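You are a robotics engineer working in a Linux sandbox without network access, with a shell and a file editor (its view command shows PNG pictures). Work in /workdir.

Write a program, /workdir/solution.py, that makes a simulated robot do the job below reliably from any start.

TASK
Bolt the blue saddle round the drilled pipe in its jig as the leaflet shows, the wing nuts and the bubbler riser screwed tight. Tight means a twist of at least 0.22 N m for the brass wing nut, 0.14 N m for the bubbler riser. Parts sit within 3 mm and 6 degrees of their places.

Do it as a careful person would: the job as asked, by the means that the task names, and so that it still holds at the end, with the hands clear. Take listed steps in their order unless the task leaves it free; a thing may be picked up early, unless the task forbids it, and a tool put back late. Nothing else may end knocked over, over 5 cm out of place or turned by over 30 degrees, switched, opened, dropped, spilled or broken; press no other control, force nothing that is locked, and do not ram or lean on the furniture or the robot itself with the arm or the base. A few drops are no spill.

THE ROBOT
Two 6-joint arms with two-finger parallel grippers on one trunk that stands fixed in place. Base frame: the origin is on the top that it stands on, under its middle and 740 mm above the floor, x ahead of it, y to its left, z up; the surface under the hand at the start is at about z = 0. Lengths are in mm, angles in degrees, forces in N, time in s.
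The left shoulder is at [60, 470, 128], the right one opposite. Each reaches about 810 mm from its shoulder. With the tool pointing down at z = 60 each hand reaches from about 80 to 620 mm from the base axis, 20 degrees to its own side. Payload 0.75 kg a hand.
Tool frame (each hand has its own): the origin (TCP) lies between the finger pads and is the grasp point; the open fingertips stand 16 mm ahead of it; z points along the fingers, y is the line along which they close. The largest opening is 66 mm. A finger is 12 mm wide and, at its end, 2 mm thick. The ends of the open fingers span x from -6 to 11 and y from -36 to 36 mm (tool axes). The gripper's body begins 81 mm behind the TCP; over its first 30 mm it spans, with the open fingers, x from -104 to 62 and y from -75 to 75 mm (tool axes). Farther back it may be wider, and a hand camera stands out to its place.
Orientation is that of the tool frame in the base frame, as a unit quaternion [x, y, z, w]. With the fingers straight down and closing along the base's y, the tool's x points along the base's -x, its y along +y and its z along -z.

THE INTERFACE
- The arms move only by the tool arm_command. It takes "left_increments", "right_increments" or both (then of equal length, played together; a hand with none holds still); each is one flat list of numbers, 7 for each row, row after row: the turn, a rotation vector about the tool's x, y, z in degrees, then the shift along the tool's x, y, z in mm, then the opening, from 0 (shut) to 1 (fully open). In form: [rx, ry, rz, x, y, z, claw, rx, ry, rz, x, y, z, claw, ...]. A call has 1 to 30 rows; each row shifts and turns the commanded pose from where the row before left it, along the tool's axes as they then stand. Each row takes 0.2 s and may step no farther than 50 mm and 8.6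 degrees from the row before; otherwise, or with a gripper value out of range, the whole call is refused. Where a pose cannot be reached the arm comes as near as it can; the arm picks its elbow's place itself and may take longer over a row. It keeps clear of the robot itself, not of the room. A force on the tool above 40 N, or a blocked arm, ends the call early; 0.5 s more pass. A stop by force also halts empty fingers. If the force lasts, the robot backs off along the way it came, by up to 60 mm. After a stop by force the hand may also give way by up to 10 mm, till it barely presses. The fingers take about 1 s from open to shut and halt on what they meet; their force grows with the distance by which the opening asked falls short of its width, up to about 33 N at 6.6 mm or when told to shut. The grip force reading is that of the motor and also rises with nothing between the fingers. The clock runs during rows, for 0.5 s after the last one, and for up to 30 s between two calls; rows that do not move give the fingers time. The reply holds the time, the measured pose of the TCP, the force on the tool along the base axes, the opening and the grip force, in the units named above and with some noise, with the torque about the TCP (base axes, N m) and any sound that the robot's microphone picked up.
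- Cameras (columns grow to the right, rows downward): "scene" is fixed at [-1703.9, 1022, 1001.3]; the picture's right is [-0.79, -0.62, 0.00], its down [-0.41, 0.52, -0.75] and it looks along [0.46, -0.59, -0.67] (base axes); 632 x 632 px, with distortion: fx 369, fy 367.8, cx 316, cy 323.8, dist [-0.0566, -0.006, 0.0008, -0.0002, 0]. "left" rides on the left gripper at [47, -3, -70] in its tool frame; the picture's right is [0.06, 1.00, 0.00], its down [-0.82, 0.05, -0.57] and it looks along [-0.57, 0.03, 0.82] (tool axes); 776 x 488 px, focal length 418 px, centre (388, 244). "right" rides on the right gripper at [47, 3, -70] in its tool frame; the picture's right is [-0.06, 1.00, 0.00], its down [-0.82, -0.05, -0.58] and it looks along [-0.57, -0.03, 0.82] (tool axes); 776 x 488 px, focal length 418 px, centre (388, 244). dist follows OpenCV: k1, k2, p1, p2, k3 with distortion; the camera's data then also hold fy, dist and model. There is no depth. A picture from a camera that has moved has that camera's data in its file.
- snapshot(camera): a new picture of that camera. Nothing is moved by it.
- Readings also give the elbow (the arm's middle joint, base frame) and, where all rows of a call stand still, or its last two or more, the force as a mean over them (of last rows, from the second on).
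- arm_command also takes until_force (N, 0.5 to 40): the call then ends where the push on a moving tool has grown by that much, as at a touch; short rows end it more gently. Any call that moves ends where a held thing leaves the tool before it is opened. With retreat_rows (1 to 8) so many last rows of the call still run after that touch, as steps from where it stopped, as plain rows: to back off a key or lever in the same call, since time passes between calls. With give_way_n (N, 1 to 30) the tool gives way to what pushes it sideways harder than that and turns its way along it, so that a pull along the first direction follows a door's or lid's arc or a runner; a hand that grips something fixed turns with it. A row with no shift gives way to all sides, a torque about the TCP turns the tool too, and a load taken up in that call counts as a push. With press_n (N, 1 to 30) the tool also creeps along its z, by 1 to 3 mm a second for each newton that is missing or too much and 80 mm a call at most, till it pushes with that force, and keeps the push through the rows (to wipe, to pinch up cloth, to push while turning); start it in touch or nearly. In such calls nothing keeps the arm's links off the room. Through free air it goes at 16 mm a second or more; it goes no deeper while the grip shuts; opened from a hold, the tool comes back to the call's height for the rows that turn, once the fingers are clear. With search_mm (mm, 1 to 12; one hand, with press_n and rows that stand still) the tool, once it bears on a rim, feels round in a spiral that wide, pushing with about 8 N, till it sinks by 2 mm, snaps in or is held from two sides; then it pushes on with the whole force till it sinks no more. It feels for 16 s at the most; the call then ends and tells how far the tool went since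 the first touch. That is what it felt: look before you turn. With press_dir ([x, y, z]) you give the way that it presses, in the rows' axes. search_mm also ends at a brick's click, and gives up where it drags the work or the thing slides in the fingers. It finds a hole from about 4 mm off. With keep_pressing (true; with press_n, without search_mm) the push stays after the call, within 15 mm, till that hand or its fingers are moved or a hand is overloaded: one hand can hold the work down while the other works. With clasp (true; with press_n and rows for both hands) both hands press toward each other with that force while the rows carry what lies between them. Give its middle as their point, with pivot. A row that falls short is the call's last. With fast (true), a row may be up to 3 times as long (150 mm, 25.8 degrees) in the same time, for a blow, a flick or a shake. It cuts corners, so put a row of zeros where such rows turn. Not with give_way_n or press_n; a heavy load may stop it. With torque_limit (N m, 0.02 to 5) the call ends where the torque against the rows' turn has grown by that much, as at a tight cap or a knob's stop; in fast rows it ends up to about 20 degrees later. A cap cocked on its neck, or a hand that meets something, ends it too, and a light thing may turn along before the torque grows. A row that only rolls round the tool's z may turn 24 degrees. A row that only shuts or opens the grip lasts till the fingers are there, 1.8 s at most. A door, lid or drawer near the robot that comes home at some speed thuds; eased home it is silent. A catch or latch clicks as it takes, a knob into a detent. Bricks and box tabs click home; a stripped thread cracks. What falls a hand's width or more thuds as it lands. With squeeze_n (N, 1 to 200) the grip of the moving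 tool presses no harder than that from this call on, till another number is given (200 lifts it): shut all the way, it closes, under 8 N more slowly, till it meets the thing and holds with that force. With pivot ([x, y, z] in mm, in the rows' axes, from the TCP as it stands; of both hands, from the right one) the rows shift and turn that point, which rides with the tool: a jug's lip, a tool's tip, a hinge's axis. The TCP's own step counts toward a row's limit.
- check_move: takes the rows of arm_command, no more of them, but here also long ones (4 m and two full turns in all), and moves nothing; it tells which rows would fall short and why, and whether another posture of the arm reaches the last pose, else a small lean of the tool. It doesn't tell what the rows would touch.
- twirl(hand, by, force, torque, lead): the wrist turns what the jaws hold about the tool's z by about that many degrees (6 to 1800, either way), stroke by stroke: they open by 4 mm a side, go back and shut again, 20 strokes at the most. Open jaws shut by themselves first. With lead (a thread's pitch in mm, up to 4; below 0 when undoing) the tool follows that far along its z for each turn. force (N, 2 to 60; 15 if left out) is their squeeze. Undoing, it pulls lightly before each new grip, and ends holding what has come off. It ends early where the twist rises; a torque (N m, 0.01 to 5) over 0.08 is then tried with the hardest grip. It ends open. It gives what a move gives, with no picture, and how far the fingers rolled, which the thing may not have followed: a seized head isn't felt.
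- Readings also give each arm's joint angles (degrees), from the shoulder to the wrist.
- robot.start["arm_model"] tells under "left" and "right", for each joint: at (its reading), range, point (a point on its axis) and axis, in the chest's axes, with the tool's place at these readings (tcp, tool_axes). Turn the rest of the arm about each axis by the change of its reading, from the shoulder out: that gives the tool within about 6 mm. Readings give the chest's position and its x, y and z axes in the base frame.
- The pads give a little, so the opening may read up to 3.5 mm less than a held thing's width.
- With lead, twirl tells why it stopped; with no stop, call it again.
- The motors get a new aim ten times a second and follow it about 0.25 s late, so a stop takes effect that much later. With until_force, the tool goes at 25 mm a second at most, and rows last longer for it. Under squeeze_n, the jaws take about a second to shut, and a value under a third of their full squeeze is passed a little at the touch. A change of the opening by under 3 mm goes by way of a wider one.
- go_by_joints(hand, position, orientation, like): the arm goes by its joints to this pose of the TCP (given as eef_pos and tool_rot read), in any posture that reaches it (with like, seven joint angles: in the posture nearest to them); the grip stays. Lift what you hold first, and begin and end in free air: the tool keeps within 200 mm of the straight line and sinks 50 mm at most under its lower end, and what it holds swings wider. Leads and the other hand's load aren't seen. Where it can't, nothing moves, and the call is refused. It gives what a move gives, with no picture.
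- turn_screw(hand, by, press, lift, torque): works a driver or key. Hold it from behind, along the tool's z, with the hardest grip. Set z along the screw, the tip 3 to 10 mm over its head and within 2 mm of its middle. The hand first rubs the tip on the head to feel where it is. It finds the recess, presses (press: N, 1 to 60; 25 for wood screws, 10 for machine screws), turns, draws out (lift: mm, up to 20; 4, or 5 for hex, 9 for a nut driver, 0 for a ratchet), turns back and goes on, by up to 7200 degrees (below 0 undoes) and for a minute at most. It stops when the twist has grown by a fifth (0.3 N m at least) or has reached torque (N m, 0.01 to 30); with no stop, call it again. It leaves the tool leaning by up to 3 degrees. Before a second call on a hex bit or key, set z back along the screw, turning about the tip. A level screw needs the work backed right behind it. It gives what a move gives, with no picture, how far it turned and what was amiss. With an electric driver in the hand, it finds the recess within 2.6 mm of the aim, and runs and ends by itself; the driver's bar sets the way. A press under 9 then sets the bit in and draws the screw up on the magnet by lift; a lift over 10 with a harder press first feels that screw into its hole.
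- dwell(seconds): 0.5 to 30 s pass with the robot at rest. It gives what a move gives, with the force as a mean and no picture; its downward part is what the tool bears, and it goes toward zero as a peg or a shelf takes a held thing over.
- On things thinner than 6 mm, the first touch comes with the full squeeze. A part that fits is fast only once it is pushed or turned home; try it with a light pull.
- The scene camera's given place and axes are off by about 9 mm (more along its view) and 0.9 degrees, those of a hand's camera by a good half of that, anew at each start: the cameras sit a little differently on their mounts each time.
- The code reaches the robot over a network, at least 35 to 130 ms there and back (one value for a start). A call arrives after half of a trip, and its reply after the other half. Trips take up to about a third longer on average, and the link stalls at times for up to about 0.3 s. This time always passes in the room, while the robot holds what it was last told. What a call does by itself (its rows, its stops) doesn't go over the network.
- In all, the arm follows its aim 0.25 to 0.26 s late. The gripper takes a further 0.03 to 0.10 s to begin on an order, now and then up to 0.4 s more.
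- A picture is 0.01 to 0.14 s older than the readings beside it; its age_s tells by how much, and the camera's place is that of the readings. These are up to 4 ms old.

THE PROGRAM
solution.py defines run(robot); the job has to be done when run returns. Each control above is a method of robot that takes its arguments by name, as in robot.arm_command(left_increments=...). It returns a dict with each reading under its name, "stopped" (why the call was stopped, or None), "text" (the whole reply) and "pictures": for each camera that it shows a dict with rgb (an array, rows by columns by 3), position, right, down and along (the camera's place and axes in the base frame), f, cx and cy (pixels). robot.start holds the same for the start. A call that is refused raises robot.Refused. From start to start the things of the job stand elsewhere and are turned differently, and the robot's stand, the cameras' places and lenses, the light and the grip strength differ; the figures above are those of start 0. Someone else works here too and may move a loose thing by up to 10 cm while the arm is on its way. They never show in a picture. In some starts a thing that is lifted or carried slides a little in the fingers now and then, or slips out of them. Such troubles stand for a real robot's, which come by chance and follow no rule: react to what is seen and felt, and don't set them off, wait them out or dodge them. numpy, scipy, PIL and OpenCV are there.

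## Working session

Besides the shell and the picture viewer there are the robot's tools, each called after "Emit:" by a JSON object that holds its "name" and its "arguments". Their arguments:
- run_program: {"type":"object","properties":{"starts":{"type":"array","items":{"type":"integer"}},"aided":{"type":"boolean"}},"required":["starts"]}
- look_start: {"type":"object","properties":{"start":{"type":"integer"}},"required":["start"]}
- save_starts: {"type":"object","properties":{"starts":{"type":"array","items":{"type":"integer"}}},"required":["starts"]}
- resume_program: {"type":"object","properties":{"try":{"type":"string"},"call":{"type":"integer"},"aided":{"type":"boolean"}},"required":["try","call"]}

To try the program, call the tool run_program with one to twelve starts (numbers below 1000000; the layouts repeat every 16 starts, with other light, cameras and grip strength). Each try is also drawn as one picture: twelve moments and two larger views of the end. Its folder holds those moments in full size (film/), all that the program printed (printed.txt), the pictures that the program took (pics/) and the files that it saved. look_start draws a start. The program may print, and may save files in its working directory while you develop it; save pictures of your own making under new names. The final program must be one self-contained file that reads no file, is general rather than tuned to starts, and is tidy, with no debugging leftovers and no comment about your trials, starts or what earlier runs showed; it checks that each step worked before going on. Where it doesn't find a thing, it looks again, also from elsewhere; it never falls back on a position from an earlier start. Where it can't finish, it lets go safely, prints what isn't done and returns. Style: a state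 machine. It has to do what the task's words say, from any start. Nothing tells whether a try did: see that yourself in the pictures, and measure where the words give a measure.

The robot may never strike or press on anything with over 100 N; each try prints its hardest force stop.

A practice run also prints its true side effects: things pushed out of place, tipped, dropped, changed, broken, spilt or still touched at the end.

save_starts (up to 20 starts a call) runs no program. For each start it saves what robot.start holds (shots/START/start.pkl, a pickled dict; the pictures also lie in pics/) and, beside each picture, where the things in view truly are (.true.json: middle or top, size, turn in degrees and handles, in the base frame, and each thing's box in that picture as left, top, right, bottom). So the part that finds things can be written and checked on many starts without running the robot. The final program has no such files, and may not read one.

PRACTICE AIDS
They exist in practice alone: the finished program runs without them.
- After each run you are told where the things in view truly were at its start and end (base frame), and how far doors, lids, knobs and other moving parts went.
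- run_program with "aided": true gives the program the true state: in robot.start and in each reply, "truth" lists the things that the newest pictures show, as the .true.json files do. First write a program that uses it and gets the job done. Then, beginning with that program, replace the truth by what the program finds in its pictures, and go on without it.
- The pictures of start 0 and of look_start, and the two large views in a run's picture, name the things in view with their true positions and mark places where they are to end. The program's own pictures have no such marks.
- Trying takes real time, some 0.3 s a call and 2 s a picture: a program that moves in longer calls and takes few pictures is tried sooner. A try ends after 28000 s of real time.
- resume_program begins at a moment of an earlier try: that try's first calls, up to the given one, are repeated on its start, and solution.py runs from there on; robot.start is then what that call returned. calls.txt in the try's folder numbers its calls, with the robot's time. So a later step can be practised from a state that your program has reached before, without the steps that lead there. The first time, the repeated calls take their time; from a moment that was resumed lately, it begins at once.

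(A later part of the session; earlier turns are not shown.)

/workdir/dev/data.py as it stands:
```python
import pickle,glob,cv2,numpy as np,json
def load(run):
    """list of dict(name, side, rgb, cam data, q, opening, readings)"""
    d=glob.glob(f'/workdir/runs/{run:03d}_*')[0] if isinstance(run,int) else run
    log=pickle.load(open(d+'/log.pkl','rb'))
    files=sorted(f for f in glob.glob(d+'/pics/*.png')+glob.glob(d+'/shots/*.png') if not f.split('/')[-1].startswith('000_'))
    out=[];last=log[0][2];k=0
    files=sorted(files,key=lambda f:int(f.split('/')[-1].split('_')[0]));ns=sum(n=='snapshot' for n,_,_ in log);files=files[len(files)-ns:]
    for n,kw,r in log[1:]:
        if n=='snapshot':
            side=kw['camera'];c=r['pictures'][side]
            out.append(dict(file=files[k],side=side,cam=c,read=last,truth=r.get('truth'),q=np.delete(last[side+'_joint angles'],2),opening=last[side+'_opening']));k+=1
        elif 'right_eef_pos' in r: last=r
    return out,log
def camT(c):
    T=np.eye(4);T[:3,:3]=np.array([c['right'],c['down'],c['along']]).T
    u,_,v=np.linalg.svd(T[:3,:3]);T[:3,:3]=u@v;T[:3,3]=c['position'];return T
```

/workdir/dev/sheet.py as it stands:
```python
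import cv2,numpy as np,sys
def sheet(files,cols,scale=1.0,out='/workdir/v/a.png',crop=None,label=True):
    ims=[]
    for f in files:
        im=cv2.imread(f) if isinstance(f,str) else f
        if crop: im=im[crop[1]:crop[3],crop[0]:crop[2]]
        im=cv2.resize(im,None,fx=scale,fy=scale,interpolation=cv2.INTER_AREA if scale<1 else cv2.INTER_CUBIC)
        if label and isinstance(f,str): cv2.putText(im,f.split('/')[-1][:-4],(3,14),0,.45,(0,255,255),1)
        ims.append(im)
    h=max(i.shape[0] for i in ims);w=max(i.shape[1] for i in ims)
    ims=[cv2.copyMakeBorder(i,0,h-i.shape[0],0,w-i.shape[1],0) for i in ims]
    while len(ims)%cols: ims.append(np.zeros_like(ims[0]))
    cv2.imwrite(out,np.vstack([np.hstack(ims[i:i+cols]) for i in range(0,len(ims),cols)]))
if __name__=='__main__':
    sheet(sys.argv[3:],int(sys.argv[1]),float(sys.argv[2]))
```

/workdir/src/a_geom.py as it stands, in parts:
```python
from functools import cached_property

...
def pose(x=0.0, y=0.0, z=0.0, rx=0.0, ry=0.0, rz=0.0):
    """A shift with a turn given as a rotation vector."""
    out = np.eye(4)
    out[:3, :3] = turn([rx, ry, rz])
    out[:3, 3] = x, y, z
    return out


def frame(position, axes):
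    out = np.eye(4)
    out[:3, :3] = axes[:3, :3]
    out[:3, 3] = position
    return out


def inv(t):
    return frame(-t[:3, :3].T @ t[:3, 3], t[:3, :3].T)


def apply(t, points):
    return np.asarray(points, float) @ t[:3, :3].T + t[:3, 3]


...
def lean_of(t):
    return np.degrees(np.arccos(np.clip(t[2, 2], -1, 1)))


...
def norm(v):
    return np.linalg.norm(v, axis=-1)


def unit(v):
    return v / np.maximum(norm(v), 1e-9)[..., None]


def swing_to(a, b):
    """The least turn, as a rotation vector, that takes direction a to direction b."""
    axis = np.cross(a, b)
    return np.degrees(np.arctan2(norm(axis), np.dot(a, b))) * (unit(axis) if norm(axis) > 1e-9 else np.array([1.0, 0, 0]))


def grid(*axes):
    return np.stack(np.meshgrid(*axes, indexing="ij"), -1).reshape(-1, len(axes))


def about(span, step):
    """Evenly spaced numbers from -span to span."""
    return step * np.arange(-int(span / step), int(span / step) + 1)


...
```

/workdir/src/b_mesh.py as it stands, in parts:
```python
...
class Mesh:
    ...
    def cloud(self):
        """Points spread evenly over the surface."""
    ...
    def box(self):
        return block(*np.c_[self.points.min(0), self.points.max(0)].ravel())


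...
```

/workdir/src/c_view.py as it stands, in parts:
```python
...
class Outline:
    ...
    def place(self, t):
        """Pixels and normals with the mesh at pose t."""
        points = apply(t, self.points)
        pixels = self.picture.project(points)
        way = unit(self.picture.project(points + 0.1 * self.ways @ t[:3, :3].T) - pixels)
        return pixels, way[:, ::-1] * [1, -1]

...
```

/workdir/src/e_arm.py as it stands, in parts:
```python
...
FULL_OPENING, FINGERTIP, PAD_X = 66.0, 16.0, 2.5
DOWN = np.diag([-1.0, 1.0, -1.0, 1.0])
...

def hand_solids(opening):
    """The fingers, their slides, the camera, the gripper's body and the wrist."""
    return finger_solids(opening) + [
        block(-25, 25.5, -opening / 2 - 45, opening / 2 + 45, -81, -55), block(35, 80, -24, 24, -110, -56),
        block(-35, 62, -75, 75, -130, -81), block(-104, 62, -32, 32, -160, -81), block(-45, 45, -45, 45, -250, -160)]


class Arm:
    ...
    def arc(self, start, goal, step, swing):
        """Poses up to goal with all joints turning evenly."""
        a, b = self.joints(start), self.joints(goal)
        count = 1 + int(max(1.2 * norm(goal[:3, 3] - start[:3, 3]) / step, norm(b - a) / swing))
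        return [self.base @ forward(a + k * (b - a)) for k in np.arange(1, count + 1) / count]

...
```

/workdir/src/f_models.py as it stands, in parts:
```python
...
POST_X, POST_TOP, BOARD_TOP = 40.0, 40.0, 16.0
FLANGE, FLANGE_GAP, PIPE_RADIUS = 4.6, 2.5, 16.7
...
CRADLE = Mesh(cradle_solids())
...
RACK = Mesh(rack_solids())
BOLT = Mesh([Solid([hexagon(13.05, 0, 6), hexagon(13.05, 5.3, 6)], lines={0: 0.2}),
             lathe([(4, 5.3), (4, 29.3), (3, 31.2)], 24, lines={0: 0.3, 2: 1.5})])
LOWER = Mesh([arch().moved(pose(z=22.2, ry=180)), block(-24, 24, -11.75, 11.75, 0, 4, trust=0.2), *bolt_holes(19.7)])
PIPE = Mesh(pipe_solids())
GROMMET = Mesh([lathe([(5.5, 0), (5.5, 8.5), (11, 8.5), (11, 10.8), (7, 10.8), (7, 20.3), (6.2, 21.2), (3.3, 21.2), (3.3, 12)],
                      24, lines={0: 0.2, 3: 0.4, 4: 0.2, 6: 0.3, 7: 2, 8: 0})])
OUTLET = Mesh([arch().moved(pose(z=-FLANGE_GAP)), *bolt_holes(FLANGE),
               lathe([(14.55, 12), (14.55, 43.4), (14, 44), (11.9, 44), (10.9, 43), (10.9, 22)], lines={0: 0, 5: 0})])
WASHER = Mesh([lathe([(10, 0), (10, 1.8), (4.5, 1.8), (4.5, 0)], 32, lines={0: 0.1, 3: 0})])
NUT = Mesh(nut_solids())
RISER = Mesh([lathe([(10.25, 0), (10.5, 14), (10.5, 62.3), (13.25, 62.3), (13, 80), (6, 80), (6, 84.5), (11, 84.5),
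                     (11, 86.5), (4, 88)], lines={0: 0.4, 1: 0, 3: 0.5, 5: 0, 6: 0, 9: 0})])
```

```bash
cd /workdir && cp -r src keep/src_before_threads && python3 - <<'E'
import re
def sub(f,a,b,n=1):
    s=open(f).read();assert a in s,(f,a);open(f,'w').write(s.replace(a,b) if n==0 else s.replace(a,b,n))
sub('src/a_geom.py','from functools import cached_property','import heapq\nfrom functools import cache, cached_property')
open('src/a_geom.py','a').write('''

def angle_between(a, b):
    return np.degrees(np.arccos(np.clip((unit(a) * unit(b)).sum(-1), -1, 1)))


def steps_to(start, end, step):
    """Evenly spaced numbers after start, up to end."""
    return np.linspace(start, end, 2 + int(abs(end - start) / step))[1:]


def cheapest(options, *costs):
    """The option with the least sum of costs, and that sum. Later costs are worked out only where they can matter."""
    heap = [(0.0, i, 0) for i in range(len(options))]
    while heap:
        total, i, stage = heapq.heappop(heap)
        if stage == len(costs):
            return options[i], total
        total += costs[stage](options[i])
        if np.isfinite(total):
            heapq.heappush(heap, (total, i, stage + 1))
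    return None, np.inf
''')
sub('src/e_arm.py','def hand_solids(opening):','@cache\ndef hand_solids(opening):')
sub('src/e_arm.py','norm(b - a) / swing))','norm((b - a) * [1, 1, 1, 1, 1, 0.4]) / swing))')
E
cat > src/h_kinds.py <<'E'
# ---------------------------------------------------------------- kinds of things

PALE, BLACK, WOOD, BRASS = (0.0, 0.0, 0.085), (-0.04, -0.02, 0.08), (0.15, -0.3, 0.12), (0.1, -0.58, 0.2)
ORANGE, GREEN, BLUE = (0.65, -0.42, 0.24), (-0.52, -0.45, 0.19), (-0.4, 0.48, 0.25)
UP = np.array([0.0, 0.0, 1.0])


class Grip:
    """The pads close on a handle of a part; the fingertips reach past its middle by depth."""

    def __init__(self, handle, depth, yaw, tilt, roll):
        self.handle, self.point, self.width, self.angles = handle, handle.point, handle.width, (yaw, tilt, roll)
        self.cost = handle.cost + 1.5 * handle.depths.index(depth)
        self.straight = not (tilt or roll or handle.cost)
        self.pad = np.array([PAD_X, 0, FINGERTIP - depth])
        self.tool = pose(*self.point, rz=yaw) @ pose(rx=roll) @ pose(ry=tilt) @ DOWN @ pose(*-self.pad)
        self.opening = min(self.width + 12, FULL_OPENING)


class Handle:
    """A place where a part can be gripped. With no yaws it is round."""

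    def __init__(self, point, width, depths, yaws=None, rolls=(0,), tilts=range(-48, 49, 12), cost=0.0):
        self.point, self.width, self.depths = np.array(point, float), width, depths
        self.yaws, self.rolls, self.tilts, self.cost = yaws, rolls, tilts, cost

    def grips(self, place):
        """The grips from above, with the part at a place."""
        upright, level = lean_of(place) < 10, np.degrees(np.arctan2(place[2, 1], place[2, 0]))
        yaws = self.yaws or (range(0, 360, 15) if upright else (level, level + 180))
        tilts = self.tilts if upright else range(-180, 180, 6)
        grips = [Grip(self, self.depths[0], *angles) for angles in grid(yaws, tilts, self.rolls)]
        return [Grip(self, depth, *grip.angles) for grip in grips if lean_of(place @ grip.tool @ DOWN) < 60
                for depth in self.depths]


class Kind:
    """How to know a thing: its shape, its hues by height, the turn after which it looks the same,
    the radius of the blob that it makes, and the heights at which it may stand."""

    def __init__(self, name, mesh, hues, period, radius, heights=(0.0,), handles=(), topples=True):
        self.name, self.mesh, self.hues, self.period, self.radius = name, mesh, hues, period, radius
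        self.heights, self.handles, self.topples = heights, handles, topples
        self.middle = (mesh.points.min(0) + mesh.points.max(0)) / 2
        self.size = norm(mesh.points - self.middle).max()

    def yaws(self, period):
        count = max(int(np.ceil(np.radians(period) * self.size / 5)), 1)
        return np.arange(count) * period / count

    def twins(self, place):
        """The poses in which it looks the same."""
        return [place @ pose(rz=yaw) for yaw in range(0, 360, self.period or 15)]

    @cached_property
    def corners(self):
        """The corners of its hull, from its centre of weight."""
        return self.mesh.points[ConvexHull(self.mesh.points).vertices] - self.mesh.cloud.mean(0)

    def settled(self, ups):
        """For each direction of it that points up as it is let go on the table, the one that does in the end."""
        for step in np.geomspace(0.05, 0.002, 120):
            foot = self.corners[(ups @ self.corners.T).argmin(1)]
            ups = unit(ups + step * unit(foot - ups * (foot * ups).sum(1, keepdims=True)))
        return ups

    def grounded(self, attitude):
        """Its pose on the table, with its middle over the origin."""
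        return frame([*-attitude[:2, :3] @ self.middle, -(self.mesh.points @ attitude[2, :3]).min()], attitude)

    @cached_property
    def upright(self):
        """Its poses when it stands as it should."""
        return [pose(z=z, rz=yaw) for z in self.heights for yaw in self.yaws(self.period)]

    @cached_property
    def fallen(self):
        """Its poses when it lies in some other way."""
        rests = [UP]
        for up in self.settled(unit(grid(*[[-1, -0.3, 0.35, 1.1]] * 3))) if self.topples else ():
            twins = np.array([twin[:3, :3] @ up for twin in self.twins(np.eye(4))])
            if angle_between(twins[:, None], np.array(rests)).min() > 14:
                rests.append(up)
        return [pose(rz=yaw) @ self.grounded(pose(0, 0, 0, *swing_to(up, UP))) for up in rests[1:] for yaw in self.yaws(360)]


ACROSS, ALONG = (-90, 90), (0, 180)
BOLTS = Kind("bolt", BOLT, {8: PALE}, 60, 7, handles=[
    Handle((0, 0, 24), 8, (7,)), Handle((0, 0, 20), 8, (3.5, 2, 0.5), cost=2)])
LOWERS = Kind("lower saddle half", LOWER, {15: BLUE}, 180, 45, handles=[
    Handle((0, 0, 3.5), 48, (2,), ACROSS), Handle((0, 0, 0.5), 23.5, (2, 0), ALONG, cost=1),
    *(Handle((0, y, 17), 48, (6, 1), ACROSS, cost=4) for y in (-21, 21)),
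    *(Handle((x, 0, 2.6), 5.3, (6,), ALONG, ACROSS, cost=1) for x in (-17, 17))])
PIPES = Kind("pipe", PIPE, {25: PALE}, 180, 90, (PIPE_RADIUS, 25.0), topples=False, handles=[
    Handle((x, 0, 0), 2 * PIPE_RADIUS, (3,), ALONG, range(-180, 180, 12), cost=abs(x) / 4) for x in (0, -42, 42)])
GROMMETS = Kind("grommet", GROMMET, {13: ORANGE}, 0, 9, (0.0, 8.0), handles=[
    Handle((0, 0, 17.5), 14, (4.5, 2.5, 0.5)), Handle((0, 0, 3.5), 11, (2.5, 0.5), cost=3)])
OUTLETS = Kind("saddle outlet", OUTLET, {12: BLUE}, 180, 45, handles=[
    Handle((0, 0, 37), 29, (8,), ALONG), Handle((0, 0, 37), 29, (8, 4), cost=1),
    *(Handle((0, y, 4), 48, (6, 1), ACROSS, cost=6) for y in (-21, 21))])
WASHERS = Kind("washer", WASHER, {1: PALE, 17: PALE}, 0, 9, (0.0, 16.0), topples=False, handles=[
    Handle((0, 0, 0.9), 20, (3.5, 2, 0.5, -0.7), tilts=(0, 12, 24, 36))])
NUTS = Kind("wing nut", NUT, {10: BRASS}, 180, 9, handles=[
    Handle((0, 0, 10), 14, (3,), ALONG, (0, -12, 12, -24, 24)), Handle((0, 0, 19), 34.5, (4, 2, 0), ACROSS, cost=2)])
RISERS = Kind("bubbler riser", RISER, {15: BLACK, 78: GREEN}, 0, 12, handles=[Handle((0, 0, 72), 26.3, (8, 5))])
RACKS = Kind("washer board", RACK, {8: WOOD}, 360, 70, topples=False)
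CRADLES = Kind("pipe rest", CRADLE, {10: WOOD}, 180, 90, topples=False)


class Thing:
    """Something on the bench. A part that is fitted also has a seat: its pose in the jig's frame."""

    def __init__(self, mesh, place, kind=None, merit=1.0):
        self.mesh, self.pose, self.kind, self.merit = mesh, place, kind, merit
        self.seat = None

    @property
    def middle(self):
        return apply(self.pose, self.kind.middle)

    def distance(self, points):
        """How far points lie outside its box."""
        planes = self.mesh.box.planes
        return (apply(inv(self.pose), points) @ planes[:, :3].T + planes[:, 3]).max(-1)

    def body(self, picture):
        return self.mesh, picture.view @ self.pose

    def grips(self):
        return [grip for handle in self.kind.handles for grip in handle.grips(self.pose)]


# ---------------------------------------------------------------- the leaflet's steps

class Step:
    """A part and its seat in the jig's frame.

    The part begins to enter at the height entry over its seat, and is let go at the height release.
    It is centred on the part of the step named as its base, if any. Until all is tight, it may be off
    by slack: sideways, in height and in lean. A part with a thread has its pitch and the twist that it needs.
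    """

    def __init__(self, kind, seat, entry, slack, release=0.0, base=None, pitch=0.0, twist=0.0):
        self.kind, self.seat, self.entry, self.slack, self.release = kind, seat, entry, slack, release
        self.base, self.pitch, self.twist = base, pitch, twist
        self.part, self.tight = None, False

    def aim(self):
        """The seat, centred on the base as that truly sits."""
        if not self.base:
            return self.seat
        base = self.base.part
        return frame([*apply(base.seat, base.mesh.points[:, 2].max() * UP)[:2], self.seat[2, 3]], self.seat)


def leaflet_steps():
    sides = (POST_X, -POST_X)
    bolts = [Step(BOLTS, pose(x, 0, POST_TOP - 5), 5, (2.5, 2.5, 7)) for x in sides]
    lower = Step(LOWERS, pose(z=24.9, rz=90), 26.2, (3, 3.5, 6))
    pipe = Step(PIPES, pose(z=47.1, rz=90), 20, (3, 3, 12), 2)
    grommet = Step(GROMMETS, pose(z=55.3), 8.5, (3.5, 4, 14), base=pipe)
    outlet = Step(OUTLETS, pose(z=49.6, rz=90), 16.6, (3, 3.5, 8))
    washers = [Step(WASHERS, pose(x, 0, 54.2), 12, (3, 7, 20), 4, bolt) for x, bolt in zip(sides, bolts)]
    nuts = [Step(NUTS, pose(x, 0, 56.2), 10, (2.5, 8.3, 7), 7, bolt, 1.25, 0.22) for x, bolt in zip(sides, bolts)]
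    riser = Step(RISERS, pose(z=80), 13.6, (3, 12, 7), 10.6, outlet, 1.81, 0.14)
    return [*bolts, lower, pipe, grommet, outlet, *washers, *nuts, riser]
E
cat > dev/t30.py <<'E'
from lib import *
import time
for k in (BOLTS,LOWERS,GROMMETS,OUTLETS,NUTS,RISERS,PIPES):
    t=time.time();n=len(k.yaws(360));print(k.name,k.mesh.cloud.mean(0),len(k.corners),n,[(r[2,:3].round(2),round(lean_of(r))) for r in k.fallen[::n]],round(time.time()-t,2))
E
cd dev && python3 t30.py
```

```text
bolt [ 0.01  0.01 12.76] 60 22 [(array([-0.83, -0.55, -0.12]), 97), (array([-0.65,  0.74, -0.14]), 98)] 0.04
lower saddle half [ 0.04 -0.07 11.63] 38 75 [(array([-0.18, -0.  , -0.98]), 169), (array([-0.97,  0.  , -0.22]), 103), (array([ 0.39, -0.  ,  0.92]), 23)] 0.06
grommet [ 0.01  0.02 10.98] 120 16 [(array([-0.63, -0.68, -0.39]), 113), (array([-0.51, -0.67,  0.54]), 57), (array([ 0.,  0., -1.]), 180)] 0.08
saddle outlet [ 0.   -0.07 13.33] 64 79 [(array([-0.93, -0.04, -0.36]), 111), (array([-1.,  0., -0.]), 90), (array([-0.28, -0.  ,  0.96]), 17), (array([ 0.  , -0.71, -0.7 ]), 135), (array([-0., -0., -1.]), 180), (array([-0.85,  0.21, -0.49]), 119), (array([ 0.79,  0.27, -0.55]), 123)] 0.14
wing nut [0.   0.01 9.01] 42 24 [(array([-0.13, -0.98, -0.12]), 97), (array([-0.38, -0.93, -0.01]), 91), (array([-0.62, -0.75,  0.23]), 77), (array([-0.13,  0.98, -0.12]), 97), (array([-0.55,  0.82,  0.14]), 82), (array([-0.68,  0.67,  0.31]), 72), (array([-0. , -0.8, -0.6]), 127)] 0.04
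bubbler riser [-0.    0.   47.78] 180 57 [(array([-0.71, -0.71,  0.05]), 87)] 0.1
pipe [-0.04  0.01 -0.  ] 120 128 [] 0.02
```

```bash
cd /workdir && python3 - <<'E'
s=open('src/h_kinds.py').read()
a=s.index('    @cached_property\n    def corners');b=s.index('    def grounded')
s=s[:a]+'''    @cached_property
    def faces(self):
        """The normals of its hull, each divided by that face's distance from the centre of weight."""
        planes = ConvexHull(self.mesh.points - self.mesh.cloud.mean(0)).equations
        return planes[:, :3] / -planes[:, 3:]

    def settled(self, ups):
        """For each direction of it that points up as it is let go on the table, the one that does in the end."""
        for _ in range(12):
            ups = -unit(self.faces[(ups @ self.faces.T).argmin(1)])
        return ups

'''+s[b:]
s=s.replace("unit(grid(*[[-1, -0.3, 0.35, 1.1]] * 3))","unit(grid(*[about(1, 0.25) + 0.01] * 3))")
s=s.replace("""            twins = np.array([twin[:3, :3] @ up for twin in self.twins(np.eye(4))])
            if angle_between(twins[:, None], np.array(rests)).min() > 14:""","""            if angle_between((twins @ up)[:, None], np.array(rests)).min() > 14:""").replace("        rests = [UP]\n","        rests, twins = [UP], np.array(self.twins(np.eye(4)))[:, :3, :3]\n")
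open('src/h_kinds.py','w').write(s)
E
cd dev && sed -i 's/len(k.corners),//' t30.py && python3 t30.py
```

```text
bolt [ 0.01  0.01 12.76] 22 [(array([-0.86, -0.5 , -0.1 ]), 96), (array([ 0.,  0., -1.]), 180)] 0.03
lower saddle half [ 0.04 -0.07 11.63] 75 [(array([ 0.,  0., -1.]), 180), (array([-1., -0., -0.]), 90)] 0.05
grommet [ 0.01  0.02 10.98] 16 [(array([-0.56, -0.73, -0.39]), 113), (array([-0.51, -0.67,  0.54]), 57), (array([ 0.,  0., -1.]), 180)] 0.07
saddle outlet [ 0.   -0.07 13.33] 79 [(array([-0.93, -0.04, -0.36]), 111), (array([-1.,  0.,  0.]), 90), (array([-0.28, -0.6 , -0.75]), 138), (array([-0.28,  0.6 , -0.75]), 138), (array([ 0.  , -0.71, -0.7 ]), 135), (array([ 0.,  0., -1.]), 180)] 0.12
wing nut [0.   0.01 9.01] 24 [(array([-0.13, -0.98, -0.12]), 97), (array([-0.84, -0.11,  0.52]), 58), (array([ 0.,  0., -1.]), 180), (array([-0.85,  0.  , -0.52]), 122), (array([-0.13,  0.98, -0.12]), 97)] 0.05
bubbler riser [-0.    0.   47.78] 57 [(array([-0.71, -0.71,  0.05]), 87), (array([-0.21,  0.02, -0.98]), 168)] 0.09
pipe [-0.04  0.01 -0.  ] 128 [] 0.03
```

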